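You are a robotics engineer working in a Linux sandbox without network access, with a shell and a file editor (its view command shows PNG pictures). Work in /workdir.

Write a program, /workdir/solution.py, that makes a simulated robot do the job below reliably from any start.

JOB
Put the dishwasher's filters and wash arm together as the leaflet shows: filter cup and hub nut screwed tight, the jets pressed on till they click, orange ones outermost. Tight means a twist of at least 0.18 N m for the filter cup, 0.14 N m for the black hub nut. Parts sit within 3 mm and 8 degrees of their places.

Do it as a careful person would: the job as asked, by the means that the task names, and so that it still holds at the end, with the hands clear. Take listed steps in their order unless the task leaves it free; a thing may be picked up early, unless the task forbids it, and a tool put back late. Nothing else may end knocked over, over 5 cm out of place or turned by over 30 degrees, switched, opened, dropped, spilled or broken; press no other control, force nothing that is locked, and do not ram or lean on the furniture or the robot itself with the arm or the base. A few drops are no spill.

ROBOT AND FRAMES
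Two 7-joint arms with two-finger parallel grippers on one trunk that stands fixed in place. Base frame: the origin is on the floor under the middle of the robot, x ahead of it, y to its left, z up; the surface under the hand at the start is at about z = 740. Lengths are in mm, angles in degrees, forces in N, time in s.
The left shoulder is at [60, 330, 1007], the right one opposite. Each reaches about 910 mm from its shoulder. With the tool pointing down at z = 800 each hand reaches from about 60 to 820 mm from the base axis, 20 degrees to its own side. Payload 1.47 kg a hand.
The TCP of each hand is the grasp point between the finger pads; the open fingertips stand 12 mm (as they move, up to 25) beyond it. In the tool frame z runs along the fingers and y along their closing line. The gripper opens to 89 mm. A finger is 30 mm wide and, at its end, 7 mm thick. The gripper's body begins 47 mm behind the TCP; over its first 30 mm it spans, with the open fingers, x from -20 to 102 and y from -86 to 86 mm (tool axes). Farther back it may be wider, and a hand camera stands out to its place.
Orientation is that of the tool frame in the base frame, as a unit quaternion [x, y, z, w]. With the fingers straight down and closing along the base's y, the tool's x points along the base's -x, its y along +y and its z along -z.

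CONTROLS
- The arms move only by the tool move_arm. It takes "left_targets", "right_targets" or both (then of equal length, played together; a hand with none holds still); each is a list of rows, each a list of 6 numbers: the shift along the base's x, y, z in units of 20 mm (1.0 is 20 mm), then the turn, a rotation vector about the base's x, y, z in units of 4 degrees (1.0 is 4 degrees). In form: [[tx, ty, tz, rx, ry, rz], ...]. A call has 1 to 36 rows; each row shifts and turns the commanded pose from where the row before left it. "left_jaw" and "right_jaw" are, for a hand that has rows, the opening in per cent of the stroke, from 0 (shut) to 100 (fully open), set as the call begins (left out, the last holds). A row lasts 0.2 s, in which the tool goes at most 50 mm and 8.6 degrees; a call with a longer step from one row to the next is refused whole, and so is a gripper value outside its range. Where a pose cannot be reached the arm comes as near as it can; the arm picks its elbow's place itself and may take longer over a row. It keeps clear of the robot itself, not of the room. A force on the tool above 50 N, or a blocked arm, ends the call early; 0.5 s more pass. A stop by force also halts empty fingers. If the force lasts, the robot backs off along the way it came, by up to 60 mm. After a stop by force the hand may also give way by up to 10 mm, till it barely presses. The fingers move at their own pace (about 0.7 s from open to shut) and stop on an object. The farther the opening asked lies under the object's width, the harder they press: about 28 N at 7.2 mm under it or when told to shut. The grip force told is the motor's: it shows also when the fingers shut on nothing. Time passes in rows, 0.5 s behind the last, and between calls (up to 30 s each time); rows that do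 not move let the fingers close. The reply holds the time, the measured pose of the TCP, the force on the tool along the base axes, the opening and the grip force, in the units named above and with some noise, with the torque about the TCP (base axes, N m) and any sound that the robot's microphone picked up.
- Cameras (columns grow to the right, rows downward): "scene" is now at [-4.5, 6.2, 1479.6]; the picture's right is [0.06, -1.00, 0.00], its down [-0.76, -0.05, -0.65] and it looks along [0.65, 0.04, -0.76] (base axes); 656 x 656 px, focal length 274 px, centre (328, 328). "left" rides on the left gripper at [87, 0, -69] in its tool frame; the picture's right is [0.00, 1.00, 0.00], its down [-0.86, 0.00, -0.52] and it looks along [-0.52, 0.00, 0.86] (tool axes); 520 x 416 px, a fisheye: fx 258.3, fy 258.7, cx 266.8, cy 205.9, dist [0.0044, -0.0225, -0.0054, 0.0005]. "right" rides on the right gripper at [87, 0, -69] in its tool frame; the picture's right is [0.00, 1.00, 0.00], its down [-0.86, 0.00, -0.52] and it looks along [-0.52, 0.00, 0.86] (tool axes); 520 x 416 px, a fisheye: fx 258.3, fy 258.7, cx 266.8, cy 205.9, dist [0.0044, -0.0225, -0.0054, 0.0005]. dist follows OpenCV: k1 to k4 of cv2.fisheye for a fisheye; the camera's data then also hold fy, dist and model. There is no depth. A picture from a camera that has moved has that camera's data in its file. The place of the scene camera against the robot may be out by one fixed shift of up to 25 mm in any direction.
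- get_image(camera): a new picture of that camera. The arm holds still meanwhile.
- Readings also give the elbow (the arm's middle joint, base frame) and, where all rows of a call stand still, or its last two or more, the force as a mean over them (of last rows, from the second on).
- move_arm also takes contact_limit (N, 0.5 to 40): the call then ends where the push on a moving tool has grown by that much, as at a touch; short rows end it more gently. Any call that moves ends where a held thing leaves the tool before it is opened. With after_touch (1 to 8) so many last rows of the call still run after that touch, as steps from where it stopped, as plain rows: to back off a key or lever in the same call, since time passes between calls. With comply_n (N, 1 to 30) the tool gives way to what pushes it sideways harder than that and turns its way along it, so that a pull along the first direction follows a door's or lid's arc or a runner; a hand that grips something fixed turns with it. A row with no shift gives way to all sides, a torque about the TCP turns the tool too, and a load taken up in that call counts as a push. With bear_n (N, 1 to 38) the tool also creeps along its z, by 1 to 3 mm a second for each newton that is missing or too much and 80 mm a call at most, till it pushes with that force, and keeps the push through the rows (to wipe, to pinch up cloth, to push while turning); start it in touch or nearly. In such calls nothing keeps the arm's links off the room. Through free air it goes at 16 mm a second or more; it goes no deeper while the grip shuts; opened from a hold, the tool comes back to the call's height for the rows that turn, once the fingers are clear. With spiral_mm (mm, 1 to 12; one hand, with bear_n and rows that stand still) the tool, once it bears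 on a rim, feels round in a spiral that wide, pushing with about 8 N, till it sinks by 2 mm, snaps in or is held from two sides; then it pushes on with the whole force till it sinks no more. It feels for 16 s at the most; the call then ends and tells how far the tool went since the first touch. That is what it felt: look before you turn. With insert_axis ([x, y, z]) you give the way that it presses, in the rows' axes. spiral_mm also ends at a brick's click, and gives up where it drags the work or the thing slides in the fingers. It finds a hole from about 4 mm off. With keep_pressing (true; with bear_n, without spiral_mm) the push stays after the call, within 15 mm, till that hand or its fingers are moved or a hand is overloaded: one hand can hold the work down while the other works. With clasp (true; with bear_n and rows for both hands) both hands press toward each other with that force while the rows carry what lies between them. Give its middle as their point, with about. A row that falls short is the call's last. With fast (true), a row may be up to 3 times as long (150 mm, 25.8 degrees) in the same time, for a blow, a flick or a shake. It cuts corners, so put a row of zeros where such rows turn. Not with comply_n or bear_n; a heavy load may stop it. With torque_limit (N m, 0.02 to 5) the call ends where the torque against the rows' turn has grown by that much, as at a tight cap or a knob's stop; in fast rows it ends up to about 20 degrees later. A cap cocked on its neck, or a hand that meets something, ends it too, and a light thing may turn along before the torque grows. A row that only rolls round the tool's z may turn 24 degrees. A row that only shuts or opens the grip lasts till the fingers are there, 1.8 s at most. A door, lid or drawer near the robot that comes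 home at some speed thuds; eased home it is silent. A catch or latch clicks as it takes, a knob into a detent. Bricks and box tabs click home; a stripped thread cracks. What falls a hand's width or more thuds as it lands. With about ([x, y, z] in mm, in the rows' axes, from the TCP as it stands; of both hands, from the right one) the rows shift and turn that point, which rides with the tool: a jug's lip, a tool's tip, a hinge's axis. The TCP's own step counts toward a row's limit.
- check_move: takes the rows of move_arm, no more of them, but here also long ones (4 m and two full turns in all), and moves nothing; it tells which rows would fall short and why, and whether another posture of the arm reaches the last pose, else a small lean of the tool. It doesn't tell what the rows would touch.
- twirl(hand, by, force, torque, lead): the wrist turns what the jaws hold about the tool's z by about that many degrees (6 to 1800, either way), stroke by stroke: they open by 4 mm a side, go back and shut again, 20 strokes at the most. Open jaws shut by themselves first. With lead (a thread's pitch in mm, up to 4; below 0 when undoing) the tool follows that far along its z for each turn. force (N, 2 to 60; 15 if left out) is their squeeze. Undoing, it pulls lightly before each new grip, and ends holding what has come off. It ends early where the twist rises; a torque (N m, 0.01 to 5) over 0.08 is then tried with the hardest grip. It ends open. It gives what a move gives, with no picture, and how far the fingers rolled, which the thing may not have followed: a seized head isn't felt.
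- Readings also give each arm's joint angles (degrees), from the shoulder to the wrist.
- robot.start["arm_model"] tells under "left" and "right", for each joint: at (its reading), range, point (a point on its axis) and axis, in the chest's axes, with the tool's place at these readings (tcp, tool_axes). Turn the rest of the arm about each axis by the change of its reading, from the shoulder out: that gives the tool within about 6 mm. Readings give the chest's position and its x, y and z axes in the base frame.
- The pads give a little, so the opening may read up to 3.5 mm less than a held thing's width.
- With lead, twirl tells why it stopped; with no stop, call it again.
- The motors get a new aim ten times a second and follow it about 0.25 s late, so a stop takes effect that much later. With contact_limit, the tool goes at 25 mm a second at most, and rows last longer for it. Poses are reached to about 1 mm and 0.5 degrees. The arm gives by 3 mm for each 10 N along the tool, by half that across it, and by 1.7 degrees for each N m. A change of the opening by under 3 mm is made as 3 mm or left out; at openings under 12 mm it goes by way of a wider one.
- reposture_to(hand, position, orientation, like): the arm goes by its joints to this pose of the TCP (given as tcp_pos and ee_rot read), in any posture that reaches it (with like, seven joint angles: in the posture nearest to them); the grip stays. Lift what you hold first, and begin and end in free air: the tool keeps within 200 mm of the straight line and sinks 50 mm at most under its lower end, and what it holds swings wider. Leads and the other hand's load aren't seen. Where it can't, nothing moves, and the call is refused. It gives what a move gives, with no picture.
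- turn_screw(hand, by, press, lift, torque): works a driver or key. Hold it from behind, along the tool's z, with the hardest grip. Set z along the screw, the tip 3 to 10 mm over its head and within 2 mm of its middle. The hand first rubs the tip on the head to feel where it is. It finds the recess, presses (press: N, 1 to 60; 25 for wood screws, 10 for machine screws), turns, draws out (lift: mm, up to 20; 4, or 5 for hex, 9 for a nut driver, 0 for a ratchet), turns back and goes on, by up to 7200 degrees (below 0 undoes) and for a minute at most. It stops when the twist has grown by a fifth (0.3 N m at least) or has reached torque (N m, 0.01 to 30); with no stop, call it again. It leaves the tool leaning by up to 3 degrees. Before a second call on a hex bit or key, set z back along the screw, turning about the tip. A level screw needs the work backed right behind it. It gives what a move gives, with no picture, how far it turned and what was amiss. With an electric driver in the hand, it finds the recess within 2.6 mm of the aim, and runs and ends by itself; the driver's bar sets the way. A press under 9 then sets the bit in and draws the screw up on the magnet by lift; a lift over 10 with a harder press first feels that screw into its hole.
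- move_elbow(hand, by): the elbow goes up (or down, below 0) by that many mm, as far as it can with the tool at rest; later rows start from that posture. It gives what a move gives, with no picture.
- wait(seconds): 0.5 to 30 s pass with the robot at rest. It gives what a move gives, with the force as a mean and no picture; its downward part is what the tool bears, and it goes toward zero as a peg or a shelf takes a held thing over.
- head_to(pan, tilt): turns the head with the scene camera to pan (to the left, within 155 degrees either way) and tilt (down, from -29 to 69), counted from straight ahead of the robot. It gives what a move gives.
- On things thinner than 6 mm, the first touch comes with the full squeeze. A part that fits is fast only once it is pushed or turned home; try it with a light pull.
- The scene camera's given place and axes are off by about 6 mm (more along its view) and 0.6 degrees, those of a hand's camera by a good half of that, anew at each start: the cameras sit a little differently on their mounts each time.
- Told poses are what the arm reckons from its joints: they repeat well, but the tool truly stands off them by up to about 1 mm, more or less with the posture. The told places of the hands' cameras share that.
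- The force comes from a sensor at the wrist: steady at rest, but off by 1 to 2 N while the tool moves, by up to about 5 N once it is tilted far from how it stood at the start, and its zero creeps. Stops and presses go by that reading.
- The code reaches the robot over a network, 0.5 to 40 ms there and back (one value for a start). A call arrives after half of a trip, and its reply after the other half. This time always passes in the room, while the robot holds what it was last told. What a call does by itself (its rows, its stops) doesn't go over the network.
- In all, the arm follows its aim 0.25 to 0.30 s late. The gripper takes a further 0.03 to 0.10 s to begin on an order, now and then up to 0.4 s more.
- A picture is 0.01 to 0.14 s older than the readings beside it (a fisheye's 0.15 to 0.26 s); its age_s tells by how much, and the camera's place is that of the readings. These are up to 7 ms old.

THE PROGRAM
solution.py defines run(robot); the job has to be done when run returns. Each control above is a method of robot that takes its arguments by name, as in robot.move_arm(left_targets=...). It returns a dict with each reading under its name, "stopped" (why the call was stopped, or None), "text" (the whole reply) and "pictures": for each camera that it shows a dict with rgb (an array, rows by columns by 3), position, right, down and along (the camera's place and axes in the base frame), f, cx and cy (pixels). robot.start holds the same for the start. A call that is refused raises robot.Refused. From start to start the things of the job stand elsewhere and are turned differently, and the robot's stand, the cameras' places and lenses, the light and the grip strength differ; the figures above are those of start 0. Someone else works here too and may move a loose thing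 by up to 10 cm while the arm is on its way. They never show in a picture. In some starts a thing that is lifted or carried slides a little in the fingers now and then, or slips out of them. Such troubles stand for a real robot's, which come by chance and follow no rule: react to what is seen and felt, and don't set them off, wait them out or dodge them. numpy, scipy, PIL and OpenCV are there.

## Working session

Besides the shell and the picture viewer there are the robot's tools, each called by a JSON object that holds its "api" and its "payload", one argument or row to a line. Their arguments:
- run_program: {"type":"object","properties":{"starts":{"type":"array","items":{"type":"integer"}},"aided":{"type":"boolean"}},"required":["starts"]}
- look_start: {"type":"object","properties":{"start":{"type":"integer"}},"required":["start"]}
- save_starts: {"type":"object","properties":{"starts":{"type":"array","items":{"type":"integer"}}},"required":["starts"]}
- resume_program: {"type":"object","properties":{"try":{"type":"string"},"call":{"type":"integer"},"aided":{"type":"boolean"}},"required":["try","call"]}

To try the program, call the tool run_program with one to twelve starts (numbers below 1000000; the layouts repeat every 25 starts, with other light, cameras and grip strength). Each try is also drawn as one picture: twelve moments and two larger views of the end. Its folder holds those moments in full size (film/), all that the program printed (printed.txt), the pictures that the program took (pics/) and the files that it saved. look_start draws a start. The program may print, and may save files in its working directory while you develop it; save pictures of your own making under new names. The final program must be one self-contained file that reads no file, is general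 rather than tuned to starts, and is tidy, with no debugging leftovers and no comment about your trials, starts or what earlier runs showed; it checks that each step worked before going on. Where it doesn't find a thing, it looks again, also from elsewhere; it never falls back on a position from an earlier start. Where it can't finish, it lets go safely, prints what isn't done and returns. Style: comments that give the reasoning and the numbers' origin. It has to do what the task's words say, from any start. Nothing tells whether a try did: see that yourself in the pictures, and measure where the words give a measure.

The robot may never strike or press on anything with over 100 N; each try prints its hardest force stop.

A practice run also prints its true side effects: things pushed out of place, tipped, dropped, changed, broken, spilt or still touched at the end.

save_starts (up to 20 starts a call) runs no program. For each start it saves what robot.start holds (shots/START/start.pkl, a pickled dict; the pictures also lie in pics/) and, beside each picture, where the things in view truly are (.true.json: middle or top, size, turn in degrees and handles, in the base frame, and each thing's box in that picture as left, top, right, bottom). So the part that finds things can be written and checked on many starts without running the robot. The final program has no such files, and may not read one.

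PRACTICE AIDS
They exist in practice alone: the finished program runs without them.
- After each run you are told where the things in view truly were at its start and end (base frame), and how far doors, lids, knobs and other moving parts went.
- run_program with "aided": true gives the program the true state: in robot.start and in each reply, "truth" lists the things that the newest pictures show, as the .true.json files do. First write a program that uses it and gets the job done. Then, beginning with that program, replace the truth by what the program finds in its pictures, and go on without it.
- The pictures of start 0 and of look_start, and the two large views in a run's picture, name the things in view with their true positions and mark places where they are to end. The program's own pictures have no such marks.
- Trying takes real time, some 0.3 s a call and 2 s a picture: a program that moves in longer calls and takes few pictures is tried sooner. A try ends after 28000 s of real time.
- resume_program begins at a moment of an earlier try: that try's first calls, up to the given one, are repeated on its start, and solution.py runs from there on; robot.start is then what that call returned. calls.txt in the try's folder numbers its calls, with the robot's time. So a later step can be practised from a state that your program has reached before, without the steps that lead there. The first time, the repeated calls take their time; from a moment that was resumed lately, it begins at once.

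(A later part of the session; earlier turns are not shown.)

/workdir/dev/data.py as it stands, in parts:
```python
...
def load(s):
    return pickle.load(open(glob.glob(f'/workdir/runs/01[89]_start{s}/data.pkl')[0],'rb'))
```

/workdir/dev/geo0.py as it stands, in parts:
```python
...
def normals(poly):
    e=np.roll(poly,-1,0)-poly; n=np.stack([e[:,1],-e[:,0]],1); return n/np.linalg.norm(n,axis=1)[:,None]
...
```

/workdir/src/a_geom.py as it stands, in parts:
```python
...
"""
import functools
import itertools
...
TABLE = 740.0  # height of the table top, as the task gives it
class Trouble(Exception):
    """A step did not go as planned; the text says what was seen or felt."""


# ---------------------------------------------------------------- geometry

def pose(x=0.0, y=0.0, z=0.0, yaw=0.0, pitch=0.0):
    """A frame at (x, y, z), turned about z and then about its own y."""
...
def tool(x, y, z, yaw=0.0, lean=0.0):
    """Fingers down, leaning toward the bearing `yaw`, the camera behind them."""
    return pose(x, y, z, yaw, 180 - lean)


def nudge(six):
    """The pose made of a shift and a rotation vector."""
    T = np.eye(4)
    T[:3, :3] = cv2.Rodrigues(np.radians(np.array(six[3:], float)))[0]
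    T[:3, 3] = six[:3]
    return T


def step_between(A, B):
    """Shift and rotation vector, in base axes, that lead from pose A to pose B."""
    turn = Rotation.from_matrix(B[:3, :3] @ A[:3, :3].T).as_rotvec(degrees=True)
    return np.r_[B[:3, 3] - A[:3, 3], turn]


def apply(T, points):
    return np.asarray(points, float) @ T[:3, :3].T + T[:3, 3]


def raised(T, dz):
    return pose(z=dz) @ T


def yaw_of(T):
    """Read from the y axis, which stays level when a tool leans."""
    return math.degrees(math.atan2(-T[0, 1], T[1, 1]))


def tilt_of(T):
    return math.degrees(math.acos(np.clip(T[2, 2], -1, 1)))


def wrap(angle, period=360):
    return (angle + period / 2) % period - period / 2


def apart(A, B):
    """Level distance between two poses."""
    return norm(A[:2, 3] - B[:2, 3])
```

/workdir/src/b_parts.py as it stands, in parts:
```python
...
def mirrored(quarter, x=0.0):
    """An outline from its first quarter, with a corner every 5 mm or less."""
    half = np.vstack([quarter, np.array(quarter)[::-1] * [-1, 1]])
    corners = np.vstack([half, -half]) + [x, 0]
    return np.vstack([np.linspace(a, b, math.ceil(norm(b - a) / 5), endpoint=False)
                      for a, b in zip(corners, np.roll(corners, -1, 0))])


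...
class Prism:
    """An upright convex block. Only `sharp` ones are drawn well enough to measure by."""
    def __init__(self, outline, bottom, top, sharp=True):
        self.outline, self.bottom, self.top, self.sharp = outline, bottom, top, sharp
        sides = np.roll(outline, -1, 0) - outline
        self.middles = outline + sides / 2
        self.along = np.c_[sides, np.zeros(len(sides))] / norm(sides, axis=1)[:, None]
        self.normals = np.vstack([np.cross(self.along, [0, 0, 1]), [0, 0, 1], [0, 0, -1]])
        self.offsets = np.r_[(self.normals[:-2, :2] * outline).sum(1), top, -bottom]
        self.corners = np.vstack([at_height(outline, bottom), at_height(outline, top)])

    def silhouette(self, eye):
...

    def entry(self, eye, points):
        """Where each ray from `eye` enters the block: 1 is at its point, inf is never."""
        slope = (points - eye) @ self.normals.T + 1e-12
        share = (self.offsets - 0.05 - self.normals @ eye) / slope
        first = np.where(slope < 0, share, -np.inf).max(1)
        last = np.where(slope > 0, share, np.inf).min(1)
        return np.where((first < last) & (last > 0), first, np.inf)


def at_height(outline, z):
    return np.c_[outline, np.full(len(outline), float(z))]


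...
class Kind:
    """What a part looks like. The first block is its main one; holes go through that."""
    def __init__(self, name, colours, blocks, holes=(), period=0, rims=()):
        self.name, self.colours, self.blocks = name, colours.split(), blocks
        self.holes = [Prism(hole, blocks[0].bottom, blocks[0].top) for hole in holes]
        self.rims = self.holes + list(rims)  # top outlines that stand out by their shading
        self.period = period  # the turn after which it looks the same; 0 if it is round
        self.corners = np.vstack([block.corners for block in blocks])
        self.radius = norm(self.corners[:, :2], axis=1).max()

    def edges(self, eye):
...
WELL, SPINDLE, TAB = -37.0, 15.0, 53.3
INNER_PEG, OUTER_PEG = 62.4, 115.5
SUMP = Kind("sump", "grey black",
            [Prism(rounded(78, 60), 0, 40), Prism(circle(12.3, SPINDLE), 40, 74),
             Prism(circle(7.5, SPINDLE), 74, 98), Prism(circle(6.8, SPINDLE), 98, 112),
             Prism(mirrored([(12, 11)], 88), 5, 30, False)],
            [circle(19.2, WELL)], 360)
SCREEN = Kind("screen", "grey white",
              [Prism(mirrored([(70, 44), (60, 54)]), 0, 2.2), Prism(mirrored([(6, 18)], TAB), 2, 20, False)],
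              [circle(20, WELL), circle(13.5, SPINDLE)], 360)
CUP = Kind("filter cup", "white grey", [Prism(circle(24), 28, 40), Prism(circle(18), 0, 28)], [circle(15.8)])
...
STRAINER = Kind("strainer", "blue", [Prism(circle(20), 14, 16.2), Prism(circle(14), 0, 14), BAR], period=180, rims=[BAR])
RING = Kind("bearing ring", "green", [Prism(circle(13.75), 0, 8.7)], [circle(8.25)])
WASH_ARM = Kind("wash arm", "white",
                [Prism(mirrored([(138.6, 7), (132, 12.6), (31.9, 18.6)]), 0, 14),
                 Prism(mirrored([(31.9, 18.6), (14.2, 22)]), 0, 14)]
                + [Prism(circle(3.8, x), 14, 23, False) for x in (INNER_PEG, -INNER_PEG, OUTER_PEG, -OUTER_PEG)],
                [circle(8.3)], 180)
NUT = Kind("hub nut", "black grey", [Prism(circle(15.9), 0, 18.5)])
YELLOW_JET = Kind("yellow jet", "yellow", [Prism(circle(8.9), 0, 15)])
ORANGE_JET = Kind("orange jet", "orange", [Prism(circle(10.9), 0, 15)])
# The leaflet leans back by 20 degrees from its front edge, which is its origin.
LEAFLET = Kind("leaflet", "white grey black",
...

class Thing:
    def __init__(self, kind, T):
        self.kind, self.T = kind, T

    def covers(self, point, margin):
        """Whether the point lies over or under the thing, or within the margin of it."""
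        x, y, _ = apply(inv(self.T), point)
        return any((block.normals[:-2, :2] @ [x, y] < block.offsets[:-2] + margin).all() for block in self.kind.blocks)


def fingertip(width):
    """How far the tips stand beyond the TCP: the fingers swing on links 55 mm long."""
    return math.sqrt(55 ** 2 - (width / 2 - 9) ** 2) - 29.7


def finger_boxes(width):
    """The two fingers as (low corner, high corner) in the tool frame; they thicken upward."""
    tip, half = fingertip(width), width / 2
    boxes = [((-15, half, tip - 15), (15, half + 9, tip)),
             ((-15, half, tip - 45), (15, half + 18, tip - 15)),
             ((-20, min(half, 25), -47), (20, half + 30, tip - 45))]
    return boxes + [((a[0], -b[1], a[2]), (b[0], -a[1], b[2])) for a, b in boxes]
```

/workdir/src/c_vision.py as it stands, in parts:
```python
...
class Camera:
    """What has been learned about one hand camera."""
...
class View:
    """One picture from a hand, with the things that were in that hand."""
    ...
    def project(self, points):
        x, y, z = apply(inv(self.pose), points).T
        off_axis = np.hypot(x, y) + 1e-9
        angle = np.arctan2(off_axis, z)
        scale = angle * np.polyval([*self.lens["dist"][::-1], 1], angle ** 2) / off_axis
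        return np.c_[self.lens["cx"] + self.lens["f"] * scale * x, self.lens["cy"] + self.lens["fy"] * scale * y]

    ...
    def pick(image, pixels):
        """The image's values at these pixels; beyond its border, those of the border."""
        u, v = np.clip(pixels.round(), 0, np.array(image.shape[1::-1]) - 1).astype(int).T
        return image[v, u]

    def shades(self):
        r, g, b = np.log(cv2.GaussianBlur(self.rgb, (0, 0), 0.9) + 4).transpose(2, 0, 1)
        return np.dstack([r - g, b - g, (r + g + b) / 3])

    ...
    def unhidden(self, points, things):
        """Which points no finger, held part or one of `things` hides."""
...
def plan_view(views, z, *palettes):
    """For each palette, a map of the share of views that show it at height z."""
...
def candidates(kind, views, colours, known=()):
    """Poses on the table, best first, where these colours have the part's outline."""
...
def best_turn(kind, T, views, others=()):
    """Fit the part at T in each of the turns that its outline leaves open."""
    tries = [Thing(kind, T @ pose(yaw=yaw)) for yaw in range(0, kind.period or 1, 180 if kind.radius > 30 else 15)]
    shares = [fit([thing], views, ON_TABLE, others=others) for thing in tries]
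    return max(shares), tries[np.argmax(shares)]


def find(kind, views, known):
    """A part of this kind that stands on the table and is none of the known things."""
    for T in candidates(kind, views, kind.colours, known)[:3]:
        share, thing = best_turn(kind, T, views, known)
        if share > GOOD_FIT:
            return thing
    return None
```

View /tmp/a.png

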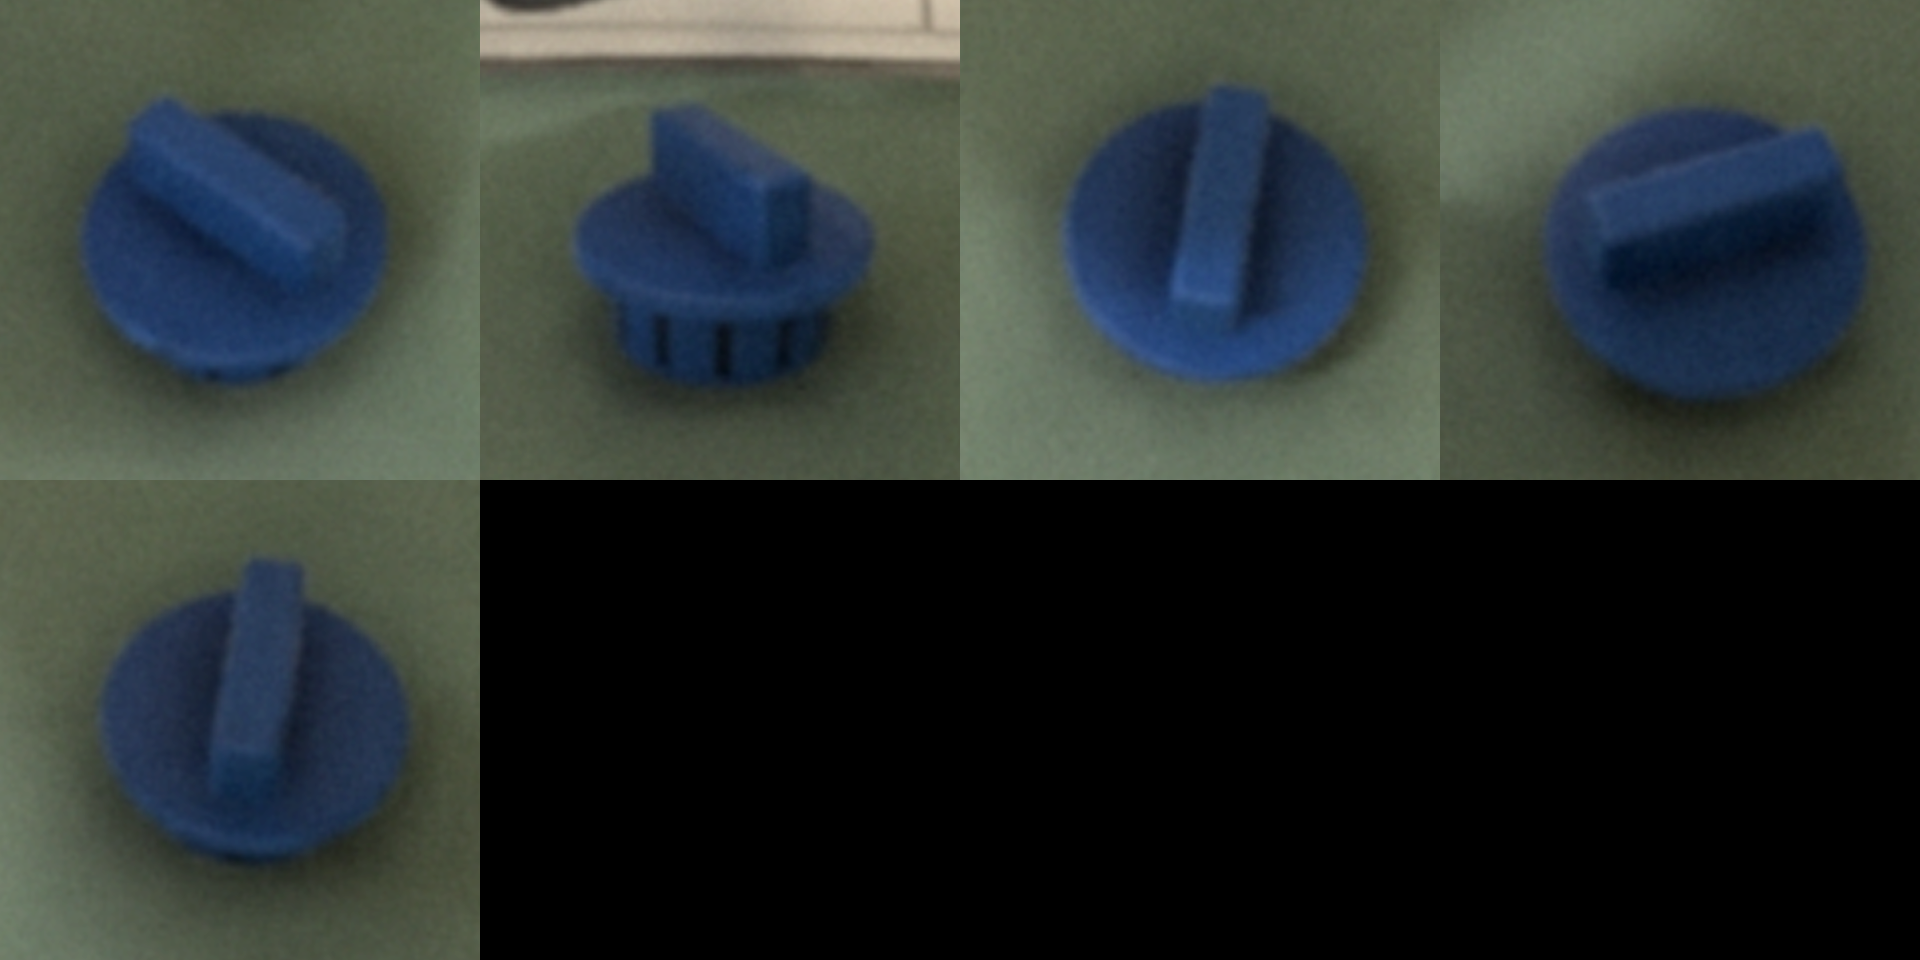

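```bash
cd /workdir; python - <<'E'
s=open('src/b_parts.py').read()
s=s.replace('''    def entry(self, eye, points):''','''    def skin(self):
        """Points on the walls and the top, too close for a fingertip to fit between."""
        low, high = self.outline.min(0), self.outline.max(0)
        grid = np.mgrid[low[0] + 4:high[0]:8, low[1] + 4:high[1]:8].reshape(2, -1).T
        grid = grid[(grid @ self.normals[:-2, :2].T < self.offsets[:-2]).all(1)]
        walls = [at_height(self.outline, z) for z in np.arange(self.top, self.bottom, -14)]
        return np.vstack(walls + [at_height(grid, self.top)])

    def entry(self, eye, points):''')
s=s.replace('''        self.corners = np.vstack([block.corners for block in blocks])
        self.radius = norm(self.corners[:, :2], axis=1).max()
''','''        self.skin = np.vstack([block.skin() for block in blocks])
        self.boxes = [block.box for block in blocks]
        self.radius = norm(self.skin[:, :2], axis=1).max()
''')
s=s.replace('''        self.corners = np.vstack([at_height(outline, bottom), at_height(outline, top)])
''','''        self.box = ([*outline.min(0), bottom], [*outline.max(0), top])
''')
i=s.index('# The leaflet leans'); j=s.index('class Thing')
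s=s[:i]+'''# The leaflet is 420 wide and leans back by 20 degrees from its front edge, its origin.
LEAFLET = Kind("leaflet", "white grey black", [Prism(mirrored([(50, 210)], 50), 0, 1)])
LEAFLET.skin = np.array([(x + 0.36 * z, y, z) for z in range(0, 271, 10) for y in range(-215, 216, 10)
                         for x in ((0, 30, 60, 90) if abs(y) == 215 else (0,))])


'''+s[j:]
s+='''

# The gripper's body as the task gives it, then the camera's holder and the wrist behind it.
HAND_BOXES = [((-20, -86, -77), (102, 86, -47)), ((-50, -90, -130), (115, 90, -77)),
              ((-50, -50, -330), (50, 50, -130))]


def gap(points, T, boxes):
    """The least distance from the points to boxes that are given in the frame T."""
    low, high = np.transpose(boxes, (1, 0, 2))
    local = apply(inv(T), points)
    local = local[((local > low.min(0) - 50) & (local < high.max(0) + 50)).all(1)][:, None]
    return norm(np.maximum(np.maximum(low - local, local - high), 0), axis=2).min(initial=50)
'''
open('src/b_parts.py','w').write(s)
E
cat > src/d_hand.py <<'E'


# ---------------------------------------------------------------- moving

class Arm:
    """The joints of one arm, from the model that the robot gives at the start."""

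    def __init__(self, model, chest, side):
        self.side = side  # 1 is left, -1 right
        self.at = np.array(model["at"])
        self.limits = np.array(model["range"])
        self.points = np.array(model["point"]) + chest
        self.axes = np.array(model["axis"]) / norm(model["axis"], axis=1)[:, None]
        self.tcp = np.eye(4)
        self.tcp[:3, :3] = Rotation.from_matrix(np.transpose(model["tool_axes"])).as_matrix()
        self.tcp[:3, 3] = np.add(model["tcp"], chest)
        self.shoulder = self.points[0, :2]

    def forward(self, joints):
        """The tool's pose, and how it changes with each joint (per radian)."""
        T, points, axes = np.eye(4), [], []
        for point, axis, turn in zip(self.points, self.axes, joints - self.at):
            points.append(apply(T, point))
            axes.append(T[:3, :3] @ axis)
            link = nudge([0, 0, 0, *(axis * turn)])
            link[:3, 3] = point - link[:3, :3] @ point
            T = T @ link
        T = T @ self.tcp
        return T, np.c_[np.cross(axes, T[:3, 3] - points), axes].T

    def bearing(self, point):
        x, y = point[:2] - self.shoulder
        return math.degrees(math.atan2(y, x))

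    def stretch(self, point):
        return norm(point[:2] - self.shoulder)

    def solve(self, T):
        """Joints for this pose with the elbow straight up, clear of walls; else None."""
        if not 230 < self.stretch(T[:3, 3]) < 860:
            return None
        bearing = self.bearing(T[:3, 3])
        joints = np.array([-self.side * bearing, 10, 0, 100, 0, 70, self.side * (yaw_of(T) - bearing) - 180])
        free = [0, 1, 3, 4, 5, 6]
        for _ in range(12):
            now, change = self.forward(joints)
            miss = step_between(now, T)
            if norm(miss) < 0.3:
                joints[6] = wrap(joints[6])
                inside = (joints > self.limits[:, 0] + 8) & (joints < self.limits[:, 1] - 8)
                # Under 36 degrees the elbow is nearly straight and the arm moves poorly.
                return joints if inside.all() and joints[3] > 36 else None
            turn = np.degrees(np.linalg.solve(change[:, free], np.r_[miss[:3], np.radians(miss[3:])]))
            joints[free] += turn * min(1, 30 / abs(turn).max())
        return None

    def drawn_in(self, T, distance):
        """The pose T, brought that much nearer to the shoulder."""
        return pose(*(self.shoulder - T[:2, 3]) / self.stretch(T[:3, 3]) * distance) @ T

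    def above(self, T, z):
        """The pose T raised to z at least, and drawn in if it is out of reach there."""
        T = raised(T, max(0, z - T[2, 3]))
        poses = (self.drawn_in(T, distance) for distance in range(0, 260, 20))
        return next((P for P in poses if self.solve(P) is not None), None)


class Hand:
    """One arm with its gripper and camera. `obstacles` gives points to keep clear of."""

    STILL = [0] * 6

    def __init__(self, robot, name, obstacles):
        self.robot, self.name, self.obstacles, self.reading = robot, name, obstacles, robot.start
        side = 1 if name == "left" else -1
        self.arm = Arm(robot.start["arm_model"][name], np.array(robot.start["chest position"]), side)
        self.camera = Camera()
        self.held = None  # the thing in the fingers
        self.grip = None  # the tool's pose in that thing's frame
        self.heard = []
        # Close to its own shoulder and high up: clear of the other arm and of side walls.
        self.rest = self.rolled(270, 480, 1060, 25) if side > 0 else self.rolled(310, -370, 1060, 25)

    def rolled(self, x, y, z, roll):
        """Fingers down. At roll 0 the camera faces the shoulder, and the wrist is at its stop."""
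        return tool(x, y, z, self.arm.bearing(np.array([x, y])) + self.arm.side * roll)

    def read(self, name):
        return np.array(self.reading[f"{self.name}_{name}"])

    @property
    def pose(self):
        T = pose(*self.read("tcp_pos"))
        T[:3, :3] = Rotation.from_quat(self.read("ee_rot")).as_matrix()
        return T

    @property
    def width(self):
        return float(self.read("grip_width"))

    def call(self, control, **arguments):
        """Run one control; tells whether it was stopped early."""
        try:
            self.reading = getattr(self.robot, control)(**arguments)
        except self.robot.Refused as refusal:
            raise Trouble(f"the {self.name} arm refused a move: {refusal}") from None
        self.heard.append(str(self.reading.get("heard") or ""))
        trace(self, control, arguments)  #DBG
        if self.held:
            self.held.T = self.pose @ inv(self.grip)
            if self.width < 3:
                name, self.held = self.held.kind.name, None
                raise Trouble(f"the {name} is no longer in the fingers")
        return bool(self.reading["stopped"])

    def move(self, steps, width=None, **options):
        """Rows in mm and degrees. The jaws' full stroke is 88.8 mm."""
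        options[f"{self.name}_targets"] = (np.array(steps) / [20, 20, 20, 4, 4, 4]).tolist()
        if width is not None:
            options[f"{self.name}_jaw"] = min(100.0, width / 0.888)
        return self.call("move_arm", **options)

    def glide(self, T, stride=20, **options):
        """Straight to a pose nearby."""
        step = step_between(self.pose, T)
        count = min(36, math.ceil(max(norm(step[:3]) / stride, norm(step[3:]) / 6, 1)))
        return self.move([step / count] * count, **options)

    def jaws(self, width):
        self.move([self.STILL], width)

    def feel(self):
        """The mean force and torque at rest."""
        self.call("wait", seconds=0.5)
        return np.r_[self.read("ft_force"), self.read("ft_torque")]

    def room(self, T, width, points, held=None):
        """The least gap between the points and the hand at T, with what it holds."""
        least = gap(points, T, finger_boxes(width) + HAND_BOXES)
        return min(least, gap(points, T @ inv(self.grip), held.kind.boxes)) if held else least

    def route(self, goal, points):
        """Poses that lead to the goal as low as is safe, so that nothing could fall far."""
        def room(T):
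            lowest = apply(T @ inv(self.grip), self.held.kind.skin)[:, 2].min() if self.held else T[2, 3] - 30
            return min(self.room(T, self.width, points, self.held), 2 * (lowest - TABLE))

        # The arm's model is good to 6 mm, and its path between two poses is not promised.
        needed = min(20, room(self.pose), room(goal)) - 2
        for z in range(760, 1100, 30):
            stops = [self.arm.above(self.pose, z), self.arm.above(goal, z), goal]
            if any(T is None for T in stops):
                continue
            joints = [self.read("joint angles")] + [self.arm.solve(T) for T in stops]
            offset = pose(*self.pose[:3, 3] - self.arm.forward(joints[0])[0][:3, 3])
            if all(room(offset @ self.arm.forward(q)[0]) >= needed for a, b in zip(joints, joints[1:])
                   for q in np.linspace(a, b, 2 + int(abs(b - a)[:6].max() / 2 + abs(b - a)[6] / 8))):
                return stops
        raise Trouble(f"the {self.name} hand has no clear way to {goal[:3, 3].round()}")

    def fly(self, goal):
        """Through free air by the joints: long straight moves would let the elbow stray."""
        if self.arm.solve(goal) is None:
            raise Trouble(f"the {self.name} hand does not reach {goal[:3, 3].round()}")
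        for T in self.route(goal, self.obstacles([self.held])):
            if norm(step_between(self.pose, T)) > 2 and self.call(
                    "reposture_to", hand=self.name, position=T[:3, 3].tolist(), like=self.arm.solve(T).tolist(),
                    orientation=Rotation.from_matrix(T[:3, :3]).as_quat().tolist()):
                raise Trouble(f"the {self.name} arm was stopped on its way")

    def look(self):
        self.feel()  # the picture is up to 0.26 s old, so the arm has to be at rest first
        picture = self.robot.get_image(camera=self.name)["pictures"][self.name]
        keep(self, picture)  #DBG
        return View(self.camera, picture, self.pose, self.width, self.held and Thing(self.held.kind, self.held.T))

    def look_round(self, point, z, rolls=(60, 180, 300)):
        """Pictures from all sides of a point: errors of the camera's place then cancel."""
        points, views = self.obstacles([self.held]), []
        turned = self.arm.side * (yaw_of(self.pose) - self.arm.bearing(self.pose[:3, 3])) % 360
        for roll in sorted(rolls, reverse=bool(turned > 180)):
            for rise, back in sorted(itertools.product(range(0, 200, 20), range(0, 150, 30)), key=sum):
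                T = self.arm.above(self.arm.drawn_in(self.rolled(*point[:2], z, roll), back), z + rise)
                if T is not None and self.room(T, self.width, points, self.held) > 22:
                    self.fly(T)
                    views.append(self.look())
                    break
        return views
E
cat > src/e_plan.py <<'E'


# ---------------------------------------------------------------- planning

# Where a part is taken: the place along its x, the height of the fingertips and of the
# top of the gripped faces above its foot, and its width there.
Hold = collections.namedtuple("Hold", "x tips top width")
HOLDS = {SUMP: Hold(SPINDLE, 53, 74, 24.6), SCREEN: Hold(TAB, 4.5, 20, 36), CUP: Hold(0, 30, 40, 47),
         STRAINER: Hold(0, 17.8, 28.7, 7.4), RING: Hold(0, 1.5, 8.7, 27.5), WASH_ARM: Hold(0, 2.5, 14, 44),
         NUT: Hold(0, 3.5, 18.5, 31.8), YELLOW_JET: Hold(0, 4, 15, 17.8), ORANGE_JET: Hold(0, 4, 15, 21.8)}
ARM_ENDS = [Hold(x, 1.5, 14, 26.6) for x in (120, -120)]  # for drawing it in from afar
OPENING = 12  # the jaws open this much wider than the part
APPROACH = 30  # the last stretch toward a part, and the first away from it, is straight

Grasp = collections.namedtuple("Grasp", "cost hand hold T")


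def tool_at(T, hold, turn, lean=0, bearing=0):
    """The tool's pose for taking a part at T; None if it leans too far to pinch it."""
    tips = T @ pose(hold.x, 0, hold.tips, turn)
    frame = pose(yaw=bearing, pitch=-lean) @ pose(yaw=yaw_of(tips) - bearing, pitch=180)
    dip = abs(frame[2, :2]) @ [15, (hold.width + OPENING) / 2 + 7]  # of the tips' lowest corner
    if hold.tips + dip + abs(frame[2, 1]) * hold.width / 2 > hold.top - 3.5:
        return None
    return pose(*tips[:3, 3] + [0, 0, dip]) @ frame @ pose(z=-fingertip(hold.width))


def turns_of(kind):
    """The ways of holding it: across a tab or bar from either side, a round part anyhow."""
    return range(0, 360, 180 if kind.period and kind is not SUMP else 15)


def strain(hand, T, width, points, rise=APPROACH):
    """How awkward it is for the hand to work at T: about 0 to 3, inf if it cannot."""
    room = hand.room(T, width, points)
    joints = hand.arm.solve(T) if room > 3 else None
    if joints is None or hand.arm.solve(raised(T, rise)) is None:
        return math.inf
    stretch = hand.arm.stretch(T[:3, 3])
    return max(0, 15 - room) / 6 + max(0, abs(joints[6]) - 120) / 60 + max(0, stretch - 550, 350 - stretch) / 150


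def best_grasp(hand, kind, T, points, turns=None, lean=0, hold=None):
    hold, grasps = hold or HOLDS[kind], [Grasp(math.inf, hand, hold, None)]
    for turn in turns or turns_of(kind):
        P = tool_at(T, hold, turn, lean, hand.arm.bearing(T[:3, 3]))
        if P is not None:
            askew = 10 * abs(P[2, 1])  # leaning sideways, the fingers would cock the part
            grasps.append(Grasp(strain(hand, P, hold.width + OPENING, points) + askew, hand, hold, P))
    return min(grasps, key=lambda grasp: grasp.cost)


def any_grasp(hands, thing, points):
    """The best grasp by either hand, leaning no more than the reach calls for."""
    holds = [HOLDS[thing.kind]] + (ARM_ENDS if thing.kind is WASH_ARM else [])
    for lean in range(0, 29, 4):
        grasp = min((best_grasp(hand, thing.kind, thing.T, points, lean=lean, hold=hold)
                     for hand in hands for hold in holds), key=lambda g: g.cost + abs(g.hold.x) / 100)
        if grasp.cost < math.inf:
            return grasp
    raise Trouble(f"neither hand can take the {thing.kind.name} where it is")


def free_turning(hand, T, width, points):
    """How far the tool at T can turn clockwise, and the other way, in steps of 5 degrees."""
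    def reach(way):
        for turn in range(5, 185, 5):
            P = T @ pose(yaw=way * turn)  # the tool's z points down
            joints = hand.arm.solve(P)
            if joints is None or abs(joints[6] - start[6]) > turn + 20 or hand.room(P, width, points) < 3:
                return turn - 5
        return 180

    start = hand.arm.solve(T)
    return reach(1), reach(-1)
E
cat > src/f_job.py <<'E'


# ---------------------------------------------------------------- the job

LOOSE_PARTS = [SCREEN, WASH_ARM, CUP, STRAINER, RING, YELLOW_JET, YELLOW_JET, ORANGE_JET, ORANGE_JET, NUT]
# Where each part ends, in the sump's frame, and the height of what it has to pass over.
SEATS = {SCREEN: (pose(0, 0, 40), 112), CUP: (pose(WELL, 0, 14), 42.2), STRAINER: (pose(WELL, 0, 40), 54),
         RING: (pose(SPINDLE, 0, 74), 112), WASH_ARM: (pose(SPINDLE, 0, 82.7), 112), NUT: (pose(SPINDLE, 0, 98.5), 112)}


class Job:
    def __init__(self, robot):
        self.hands = [Hand(robot, name, self.obstacles) for name in ("left", "right")]
        self.sump = self.leaflet = None
        self.loose, self.mounted = [], []
        self.fence = np.zeros((0, 3))
        self.table = None  # its near right and far left corner

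    def things(self, without=()):
        return [t for t in [self.leaflet, self.sump, *self.mounted, *self.loose] if t and t not in without]

    def obstacles(self, without=()):
        return np.vstack([self.fence] + [apply(t.T, t.kind.skin) for t in self.things(without)])

    def use(self, hand):
        """Take the other hand out of this one's way."""
        for other in self.hands:
            if other is not hand:
                other.fly(other.rest)
        return hand

    # ---- finding things

    def sweep(self, shift=0):
        """Pictures of the whole table from 290 mm above it, where nothing is in the way."""
        views = []
        for hand, (outer, inner) in zip(self.hands, ((420, 120), (-350, -90))):
            self.use(hand).jaws(88.8)
            for x, y in ((400, outer), (640, outer), (640, inner), (400, inner)):
                views += hand.look_round((x - shift, y + shift), 1030, (30 + shift, 150 + shift, 270 + shift))
        return views

    def get_bearings(self):
        """Learn the table, the leaflet and the cameras, then find the parts."""
        views = self.sweep()
        middle = at_height(np.mgrid[380:700:10, -350:420:10].reshape(2, -1).T, TABLE)
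        for hand in self.hands:
            hand.camera.table = np.median(np.vstack([
                view.pick(view.shades(), view.project(middle[view.unhidden(middle, [])]))
                for view in views if view.camera is hand.camera]), 0)
        patches = ndimage.label(ndimage.binary_opening(plan_view(views, TABLE, ["table"])[0] > 0.5, iterations=4))[0]
        cells = np.argwhere(patches == np.bincount(patches[patches > 0]).argmax())
        self.table = np.array([(XS[i], YS[j]) for i, j in (cells.min(0), cells.max(0))])
        # A wall may stand close beside the table.
        self.fence = np.array(list(itertools.product(range(90, 1100, 25), self.table[:, 1] + [-45, 45],
                                                     range(740, 1200, 25))))
        self.leaflet = next((Thing(LEAFLET, T) for T in candidates(LEAFLET, views, LEAFLET.colours)), None)
        for kind in [SUMP] + LOOSE_PARTS:  # by colour alone, which is good enough to calibrate by
            self.loose += [Thing(kind, T) for T in candidates(kind, views, kind.colours, self.things())[:1]]
        for hand in reversed(self.hands):
            large = [t.T[:3, 3] for t in self.loose if t.kind.radius > 30] or [np.array([500, 0])]
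            spot = min(large, key=hand.arm.stretch)
            views += self.use(hand).look_round(spot, 950, (30, 120, 210, 300))
            views += hand.look_round(spot, 890, (60, 150, 240, 330))
            share = fit(self.loose, [view for view in views if view.camera is hand.camera], [5, 5, 0, 0, 0, 5], camera=hand.camera)
            note("calibrated", hand.name, share, step_between(np.eye(4), hand.camera.mount))  #DBG
        self.loose = []
        self.take_stock(views)

    def take_stock(self, views):
        """Find the sump and all parts that are not on it yet; look again if one is missing."""
        wanted = list(LOOSE_PARTS)
        for thing in self.mounted:
            wanted.remove(thing.kind)
        self.loose = []
        for again in (True, False):
            self.find_sump(views)
            for kind in list(wanted):
                thing = find(kind, views, self.things())
                if thing:
                    self.loose.append(thing)
                    wanted.remove(kind)
            if not (again and (wanted or not self.sump)):
                break
            views = views + self.sweep(45)
        note("stock", [(t.kind.name, where(t.T)) for t in self.things()], "missing", [k.name for k in wanted])  #DBG

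    def find_sump(self, views):
        colours = SUMP.colours + [colour for thing in self.mounted for colour in thing.kind.colours]
        for T in candidates(SUMP, views, colours, self.things([self.sump] + self.mounted))[:3]:
            tries = [self.carried_to(T @ pose(yaw=yaw)) for yaw in (0, 180)]
            shares = [fit(unit[:1], views, ON_TABLE, others=unit[1:]) + fit(unit[1:2], views, [3, 3, 0, 0, 0, 3], others=unit[2:]) for unit in tries]
            if max(shares) > GOOD_FIT:
                self.put_sump(tries[np.argmax(shares)][0].T)
                return
        raise Trouble("the sump is nowhere to be seen")

    def carried_to(self, T):
        """The sump and what is on it, as they would be with the sump at T."""
        return [Thing(SUMP, T)] + [Thing(t.kind, T @ inv(self.sump.T) @ t.T) for t in self.mounted]

    def put_sump(self, T):
        self.sump = self.sump or Thing(SUMP, T)
        for thing, moved in zip([self.sump] + self.mounted, self.carried_to(T)):
            thing.T = moved.T

    def measure(self, thing, views, slack=ON_TABLE):
        """Where the views show this thing, if it is still near its known place."""
        seen = Thing(thing.kind, thing.T)
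        share = fit([seen], views, slack, others=self.things([thing] + [hand.held for hand in self.hands]))
        note("  measure", thing.kind.name, len(views), share, where(seen.T), "change", step_between(thing.T, seen.T))  #DBG
        if share < GOOD_FIT:
            raise Trouble(f"the {thing.kind.name} is not where it was")
        return seen.T

    def locate_sump(self, hand):
        views = self.use(hand).look_round(apply(self.sump.T, [SPINDLE, 0, 0]), 900)
        self.put_sump(self.measure(self.sump, views))
        return views

    def locate(self, hand, thing):
        hold = HOLDS[thing.kind]
        views = self.use(hand).look_round(apply(thing.T, [hold.x, 0, 0]), TABLE + hold.top + 65)
        if thing.kind is STRAINER:  # its bar shows only from close by
            thing.T = best_turn(STRAINER, thing.T, views)[1].T
        thing.T = self.measure(thing, views)

    # ---- taking and setting down

    def take(self, thing, grasp):
        hand, hold = grasp.hand, grasp.hold
        hand.jaws(hold.width + OPENING)
        hand.fly(raised(grasp.T, APPROACH))
        for height in (12, 4, 0):  # in stages: the joints stick by 0.5 mm, and each stage mends that
            if hand.glide(raised(grasp.T, height), contact_limit=5):
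                raise Trouble(f"the fingers met something on their way to the {thing.kind.name}")
        if apart(self.measure(thing, [hand.look()], [5, 5, 0, 0, 0, 2]), thing.T) > 1.5:
            raise Trouble(f"the {thing.kind.name} has been moved")
        hand.jaws(0)
        hand.feel()
        if abs(hand.width - hold.width) > 3.5:
            raise Trouble(f"the fingers closed to {hand.width:.0f} mm on the {thing.kind.name}")
        # The jaws have drawn the part into their middle and turned it square to them.
        ahead = apply(inv(hand.pose), grasp.T[:3, 3]) * [1, 0, 1]
        hand.held, hand.grip = thing, inv(thing.T) @ grasp.T @ pose(*-ahead)
        thing.T = hand.pose @ inv(hand.grip)
        note("  taken", thing.kind.name, "width", hand.width, "off", ahead)  #DBG
        self.measure(thing, [hand.look()], [3, 3, 0, 0, 0, 3])  #DBG
        hand.glide(raised(hand.pose, APPROACH), stride=8)

    def let_go(self, hand, rise=APPROACH):
        hand.held = None
        hand.jaws(hand.width + OPENING)
        hand.glide(raised(hand.pose, rise), stride=10)

    def set_down(self, hand, T):
        """Put the held thing on the table, with the tool at T."""
        hand.fly(raised(T, APPROACH))
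        hand.glide(raised(T, -4), stride=3, contact_limit=4)
        thing = hand.held
        thing.T = pose(*thing.T[:2, 3], TABLE, yaw_of(thing.T))
        self.let_go(hand)

    def spots(self, thing, margin):
        """Free places on the table for this thing, the nearest first."""
        points = self.obstacles([thing])
        low, high = self.table + [[thing.kind.radius + 30], [-thing.kind.radius - 30]]
        places = np.mgrid[max(low[0], 260):720:20, low[1]:high[1]:20].reshape(2, -1).T
        yaws = sorted(range(-180, 180, 30), key=abs)
        for x, y in sorted(places, key=lambda place: norm(place - thing.T[:2, 3])):
            for yaw in yaws:
                T = pose(x, y, TABLE, yaw_of(thing.T) + yaw)
                if gap(points, T, thing.kind.boxes) > margin:
                    yield T

    def shift(self, thing, suits):
        """Move a thing to the nearest free place that suits."""
        points = self.obstacles([thing])
        self.locate(any_grasp(self.hands, thing, points).hand, thing)
        grasp = any_grasp(self.hands, thing, points)
        grip = inv(thing.T) @ grasp.T
        for T in self.spots(thing, 25):
            if suits(T) and strain(grasp.hand, T @ grip, grasp.hold.width + OPENING, points) < 1.5:
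                note("shift", thing.kind.name, grasp.hand.name, where(thing.T), "to", where(T), "lean", 180 - tilt_of(grasp.T))  #DBG
                self.use(grasp.hand)
                self.take(thing, grasp)
                self.set_down(grasp.hand, T @ grasp.hand.grip)
                return
        raise Trouble(f"there is no free place for the {thing.kind.name}")

    # ---- the steps

    def handy(self, T):
        """Whether the unit can be built with the sump at T."""
        work = apply(T, [(SPINDLE + INNER_PEG, 0, 0), (WELL, 0, 0), (SPINDLE - OUTER_PEG, 0, 0)])
        # Beyond 650 mm the arm is too soft for pressing.
        if not any(all(300 < hand.arm.stretch(point) < 650 for point in work) for hand in self.hands):
            return False
        hub = T @ pose(SPINDLE)
        walls = self.obstacles(self.loose + [self.sump])
        if norm(walls[walls[:, 2] > TABLE + 70, :2] - hub[:2, 3], axis=1).min() < WASH_ARM.radius + 25:
            return False
        # The nut and the jets have to be taken from beside the mounted wash arm.
        late = np.array([t.T[:3, 3] for t in self.loose if t.kind in (NUT, YELLOW_JET, ORANGE_JET)]).reshape(-1, 3)
        return gap(late, hub, WASH_ARM.boxes) > 40

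    def ready_sump(self):
        if not self.handy(self.sump.T):
            self.shift(self.sump, self.handy)

    def plan(self, kind, T, seat, over, without):
        """The best hand and turns for taking a part from T to its seat: (cost, grasp, turns at the seat)."""
        points, hold, plans = self.obstacles(without), HOLDS[kind], []
        for hand in self.hands:
            # The screen has to be held the same way round at both ends; the others are symmetric.
            for turns in ([0], [180]) if kind is SCREEN else [turns_of(kind)]:
                cost, turn = min((strain(hand, tool_at(seat, hold, turn), hold.width + OPENING, points, over), turn)
                                 for turn in turns)
                if cost < math.inf:
                    grasp = best_grasp(hand, kind, T, points, turns)
                    plans.append((grasp.cost + 2 * cost, grasp, turn))
        return min(plans, key=lambda plan: plan[0], default=(math.inf, None, None))

    def fetch(self, kind, seat, over, aim):
        """Bring a part of this kind over its seat. `seat` gives that; `aim` measures it with the chosen hand."""
        def plan(thing, T):
            return self.plan(kind, T, seat(), over, [thing])

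        spares = [thing for thing in self.loose if thing.kind is kind]
        if not spares:
            raise Trouble(f"no {kind.name} is to be seen")
        thing = min(spares, key=lambda t: plan(t, t.T)[0])
        if kind is STRAINER:
            self.locate(min(self.hands, key=lambda h: h.arm.stretch(thing.T[:3, 3])), thing)
        if plan(thing, thing.T)[0] == math.inf:
            able = [hand for hand in self.hands if hand.arm.stretch(seat()[:3, 3]) < 680]
            self.shift(thing, lambda T: any(330 < hand.arm.stretch(apply(T, [HOLDS[kind].x, 0, 0])) < 660 for hand in able)
                       and plan(thing, T)[1] is not None and plan(thing, T)[1].cost < 1.5)
        _, grasp, turn = plan(thing, thing.T)
        hand = grasp.hand
        note("fetch", kind.name, hand.name, "turn", turn)  #DBG
        aim(hand)
        self.locate(hand, thing)
        grasp = best_grasp(hand, kind, thing.T, self.obstacles([thing]), [turn] if kind is SCREEN else None)
        if grasp.cost == math.inf:
            raise Trouble(f"the {kind.name} is out of the {hand.name} hand's reach")
        self.take(thing, grasp)
        # Name the part's axes so that it is held as the seat asks.
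        thing.T = thing.T @ pose(yaw=yaw_of(grasp.T) - yaw_of(tool_at(thing.T, grasp.hold, turn))) if kind is not SCREEN else thing.T
        return hand, thing, turn
E
echo
```

```text
(no output)
```

```bash
cd /workdir; python - <<'E'
s=open('src/f_job.py').read()
i=s.index('# Where each part ends'); j=s.index('class Job')
s=s[:i]+'''# Places on the sump: x, then the height of the part's foot as it passes over the rim or the
# spindle, where it comes to rest when set on, and where it ends.
Seat = collections.namedtuple("Seat", "x over rest end")
SEATS = {SCREEN: Seat(0, 112, 40, 40), CUP: Seat(WELL, 42.2, 18.2, 14), STRAINER: Seat(WELL, 54, 40, 40),
         RING: Seat(SPINDLE, 112, 74, 74), WASH_ARM: Seat(SPINDLE, 112, 82.7, 82.7),
         NUT: Seat(SPINDLE, 112, 110.9, 98.5)}
# The pitch of each thread, and the twist to tighten to: the task's least with a margin.
THREADS = {CUP: (4, 0.18 + 0.12), NUT: (2, 0.14 + 0.10)}


'''+s[j:]
i=s.index('    def plan(self')
s=s[:i]+'''    def plan(self, thing, T, seat, over):
        """The best way to take a thing from T to a seat: its cost, the grasp, the tool's turn there."""
        points, hold, plans = self.obstacles([thing]), HOLDS[thing.kind], []
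        for hand in self.hands:
            # The screen has to be held the same way round at both ends; the others are symmetric.
            for turns in ([0], [180]) if thing.kind is SCREEN else [turns_of(thing.kind)]:
                cost, turn = min((strain(hand, tool_at(seat, hold, turn), hold.width + OPENING, points, over + 20), turn)
                                 for turn in turns)
                if cost < math.inf:
                    grasp = best_grasp(hand, thing.kind, T, points, turns)
                    plans.append((grasp.cost + 2 * cost, grasp, turn))
        if not plans:
            raise Trouble(f"neither hand reaches the seat of the {thing.kind.name}")
        return min(plans, key=lambda plan: plan[0])

    def fetch(self, kind, seat, over):
        """Take up a part of this kind for a seat, which has to be approached from `over` above."""
        spares = [thing for thing in self.loose if thing.kind is kind]
        if not spares:
            raise Lost(f"no {kind.name} is to be seen")
        thing = min(spares, key=lambda t: self.plan(t, t.T, seat, over)[0])
        if kind is STRAINER:
            self.locate(min(self.hands, key=lambda h: h.arm.stretch(thing.T[:3, 3])), thing)
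        if self.plan(thing, thing.T, seat, over)[0] == math.inf:
            able = [hand for hand in self.hands if hand.arm.stretch(seat[:3, 3]) < 700]
            self.shift(thing, lambda T: any(330 < hand.arm.stretch(apply(T, [HOLDS[kind].x, 0, 0])) < 660 for hand in able)
                       and self.plan(thing, T, seat, over)[1].cost < 1.5)
        _, grasp, turn = self.plan(thing, thing.T, seat, over)
        note("fetch", kind.name, grasp.hand.name, "turn", turn)  #DBG
        self.locate_unit(grasp.hand)
        self.locate(grasp.hand, thing)
        grasp = best_grasp(grasp.hand, kind, thing.T, self.obstacles([thing]), [turn] if kind is SCREEN else None)
        if grasp.cost == math.inf:
            raise Trouble(f"the {kind.name} lies too far for the {grasp.hand.name} hand")
        thing.T = thing.T @ pose(yaw=yaw_of(grasp.T) - yaw_of(thing.T) - turn)  # held as the seat asks
        self.take(thing, grasp)
        return grasp.hand, thing

    def hover(self, hand, seat, base):
        """Bring the held part just over its seat, and see that it has not slid nor its base moved."""
        goal, thing = seat @ hand.grip, hand.held
        hand.fly(raised(goal, 24))
        for height in (12, 6):
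            if hand.glide(raised(goal, height), contact_limit=4):
                raise Trouble(f"the {thing.kind.name} touched too early")
        views = [hand.look()]
        views[0].held, held = None, views[0].held
        slid = step_between(thing.T, self.measure(thing, views, [2, 2, 2, 0, 0, 2]))
        views[0].held = held
        if norm(slid[:3]) > 1.5:
            raise Trouble(f"the {thing.kind.name} has slid in the fingers")
        if apart(self.measure(base, views, [5, 5, 0, 0, 0, 2]), base.T) > 1.2:
            raise Trouble(f"the {base.kind.name} has moved")

    def mount(self, kind):
        """Set a part on the sump, and screw it tight if it has a thread."""
        seat = SEATS[kind]
        hand, thing = self.fetch(kind, self.sump.T @ pose(seat.x, 0, seat.end), seat.over - seat.end)
        rest = self.sump.T @ pose(seat.x, 0, seat.rest)
        self.hover(hand, raised(rest, seat.over - seat.rest), self.sump)
        goal = rest @ hand.grip
        for height in [*np.arange(seat.over - seat.rest + 2, 2, -12), -3]:
            if hand.glide(raised(goal, height), stride=3, contact_limit=4):
                break
        short = hand.pose[2, 3] - goal[2, 3]
        note("  seated", kind.name, "short", short, "off", step_between(goal, hand.pose), "F", hand.read("ft_force"))  #DBG
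        if short > 2:
            hand.glide(raised(goal, seat.over - seat.rest + 24), stride=5)
            raise Trouble(f"the {kind.name} stopped {short:.0f} mm above its seat")
        self.loose.remove(thing)
        self.mounted.append(thing)
        if kind in THREADS:
            self.screw(hand, thing)
        thing.T = self.sump.T @ pose(seat.x, 0, seat.end)
        self.let_go(hand)
        views = self.locate_sump(hand)
        self.measure(thing, views, [2, 2, 2, 2, 2, 3])

    def screw(self, hand, thing):
        """Turn the held part clockwise, stroke by stroke, till it is tight."""
        seat, (pitch, tight) = SEATS[thing.kind], THREADS[thing.kind]
        opening = HOLDS[thing.kind].width + 9
        start, turned = hand.pose, 0
        ahead, back = free_turning(hand, raised(start, seat.end - seat.rest), opening, self.obstacles([thing]))
        expected = (seat.rest - seat.end) / pitch * 360
        note("  screw range", ahead, back)  #DBG
        hand.held, roll = None, 0
        while turned < expected + 360:
            stride = 15 if turned + ahead - roll < expected - 180 else 4
            count = min(36, math.ceil((ahead - roll) / stride))
            if count:
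                turn, before = min(stride, (ahead - roll) / count), hand.pose
                stopped = hand.move([[0, 0, -pitch * turn / 360, 0, 0, -turn]] * count, torque_limit=0.08)
                gone = (yaw_of(before) - yaw_of(hand.pose) + 10) % 360 - 10
                turned, roll = turned + gone, roll + gone
                note("  stroke", round(turned), hand.pose[:3, 3] - start[:3, 3], hand.read("ft_force"), hand.read("ft_torque"), stopped)  #DBG
                if stopped:
                    break
            if roll > ahead - 3:
                hand.jaws(opening)
                count = math.ceil((roll + back) / 22)
                mend = (raised(start, -pitch * turned / 360)[:3, 3] - hand.pose[:3, 3]) / count
                hand.move([[*mend, 0, 0, (roll + back) / count]] * count)
                hand.jaws(0)
                roll = -back
        for _ in range(4):
            hand.bear(15)
        for _ in range(30):
            twist = hand.bear(15, -0.7)[5]
            note("  tighten", twist, hand.read("ft_force"), hand.pose[:3, 3] - start[:3, 3], yaw_of(hand.pose))  #DBG
            if twist >= tight:
                break
        for _ in range(4):
            hand.bear(0)

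    def locate_unit(self, hand):
        views = self.locate_sump(hand)
        for thing in self.mounted:
            if thing.kind is WASH_ARM:
                thing.T = self.measure(thing, views, [1, 1, 1, 1, 1, 10])

    def run(self):
        self.get_bearings()
        self.ready_sump()
        for kind in (SCREEN, CUP, STRAINER, RING, WASH_ARM, NUT):
            checkpoint(self, kind.name)  #DBG
            self.mount(kind)
        checkpoint(self, "jets")  #DBG


def run(robot):
    Job(robot).run()
'''
open('src/f_job.py','w').write(s)
s=open('src/d_hand.py').read()
s=s.replace('''    def room(self, T, width''','''    def bear(self, force, turn=0):
        """One step toward pushing down with this force and with none sideways."""
        x, y, z = self.read("ft_force")
        self.move([[0.15 * x, 0.15 * y, (z - force) / 3.5, 0, 0, turn], self.STILL, self.STILL])
        return np.r_[self.read("ft_force"), self.read("ft_torque")]

    def room(self, T, width''')
open('src/d_hand.py','w').write(s)
s=open('src/a_geom.py').read()
s=s.replace('import functools','import collections\nimport functools')
s=s.replace('''seen or felt."""
''','''seen or felt."""


class Lost(Trouble):
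    """Something is not where it was, so the table has to be looked over again."""
''')
open('src/a_geom.py','w').write(s)
E
cat > dev/hooks.py <<'E'


import pickle, time
np.set_printoptions(suppress=True, linewidth=220, precision=2)
_log = open('log.txt', 'w'); _trace = open('trace.txt', 'w'); _state = dict(t=0, n=0, pics=[])
def _fmt(a):
    if isinstance(a, (float, np.floating)): return f'{a:.2f}'
    return str(a)
def note(*a):
    line = f"{_state['t']:6.1f} " + ' '.join(map(_fmt, a))
    for f in (_log, _trace): print(line, file=f, flush=True)
def where(T): return f'({T[0,3]:.1f},{T[1,3]:.1f},{T[2,3]:.1f};{yaw_of(T):.1f})'
def trace(hand, control, arguments):
    r = hand.reading; _state['t'] = r['t']
    a = {k: (np.round(np.sum(v, 0) * [20, 20, 20, 4, 4, 4], 1).tolist() if k.endswith('targets') else v) for k, v in arguments.items() if k not in ('hand', 'like', 'orientation', 'position')}
    print(f"{r['t']:6.1f}   > {hand.name[0]} {control[:4]} {list(a.values())} {where(hand.pose)} F{hand.read('ft_force').tolist()} T{hand.read('ft_torque').tolist()} w{hand.width} {(r['stopped'] or '')[:70]} {r.get('heard') or ''}", file=_trace, flush=True)
    if r.get('heard'): note('HEARD', r['heard'])
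def keep(hand, picture):
    _state['n'] += 1
    print(f"         pic {_state['n']}", file=_trace)
    pickle.dump(dict(hand=hand.name, pic=picture, T=hand.pose, width=hand.width, mount=hand.camera.mount, table=hand.camera.table, held=hand.held and (hand.held.kind.name, hand.held.T), t=_state['t']), open(f"v{_state['n']:03d}.pkl", 'wb'))
_KINDS = {k.name: k for k in [SUMP, LEAFLET] + LOOSE_PARTS}
def checkpoint(job, name):
    note('CHECKPOINT', name)
    pack = lambda ts: [(t.kind.name, t.T) for t in ts]
    pickle.dump(dict(fixed=pack([job.sump, job.leaflet]), loose=pack(job.loose), mounted=pack(job.mounted), fence=job.fence, table=job.table,
        cams=[(h.camera.mount, h.camera.table) for h in job.hands], model=job.hands[0].robot.start['arm_model'], t=_state['t']), open(f"cp_{name.split()[-1]}.pkl", 'wb'))
def restore(robot, path):
    d = pickle.load(open(path, 'rb')); robot.start['arm_model'] = d['model']; job = Job(robot)
    un = lambda ts: [Thing(_KINDS[n], T) for n, T in ts]
    job.sump, job.leaflet = un(d['fixed']); job.loose = un(d['loose']); job.mounted = un(d['mounted']); job.fence = d['fence']; job.table = d['table']
    for h, (m, t) in zip(job.hands, d['cams']): h.camera.mount = m; h.camera.table = t
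    return job
E
cat > build.sh <<'E'
#!/bin/bash
# build.sh [final | extra.py]
cd /workdir
if [ "$1" = final ]; then cat src/[a-z]_*.py | grep -v '#DBG$' > solution.py; else cat src/[a-z]_*.py dev/hooks.py $1 > solution.py; fi
python -m py_compile solution.py
E
chmod +x build.sh; ./build.sh; wc -l solution.py
```

```text
1098 solution.py
```

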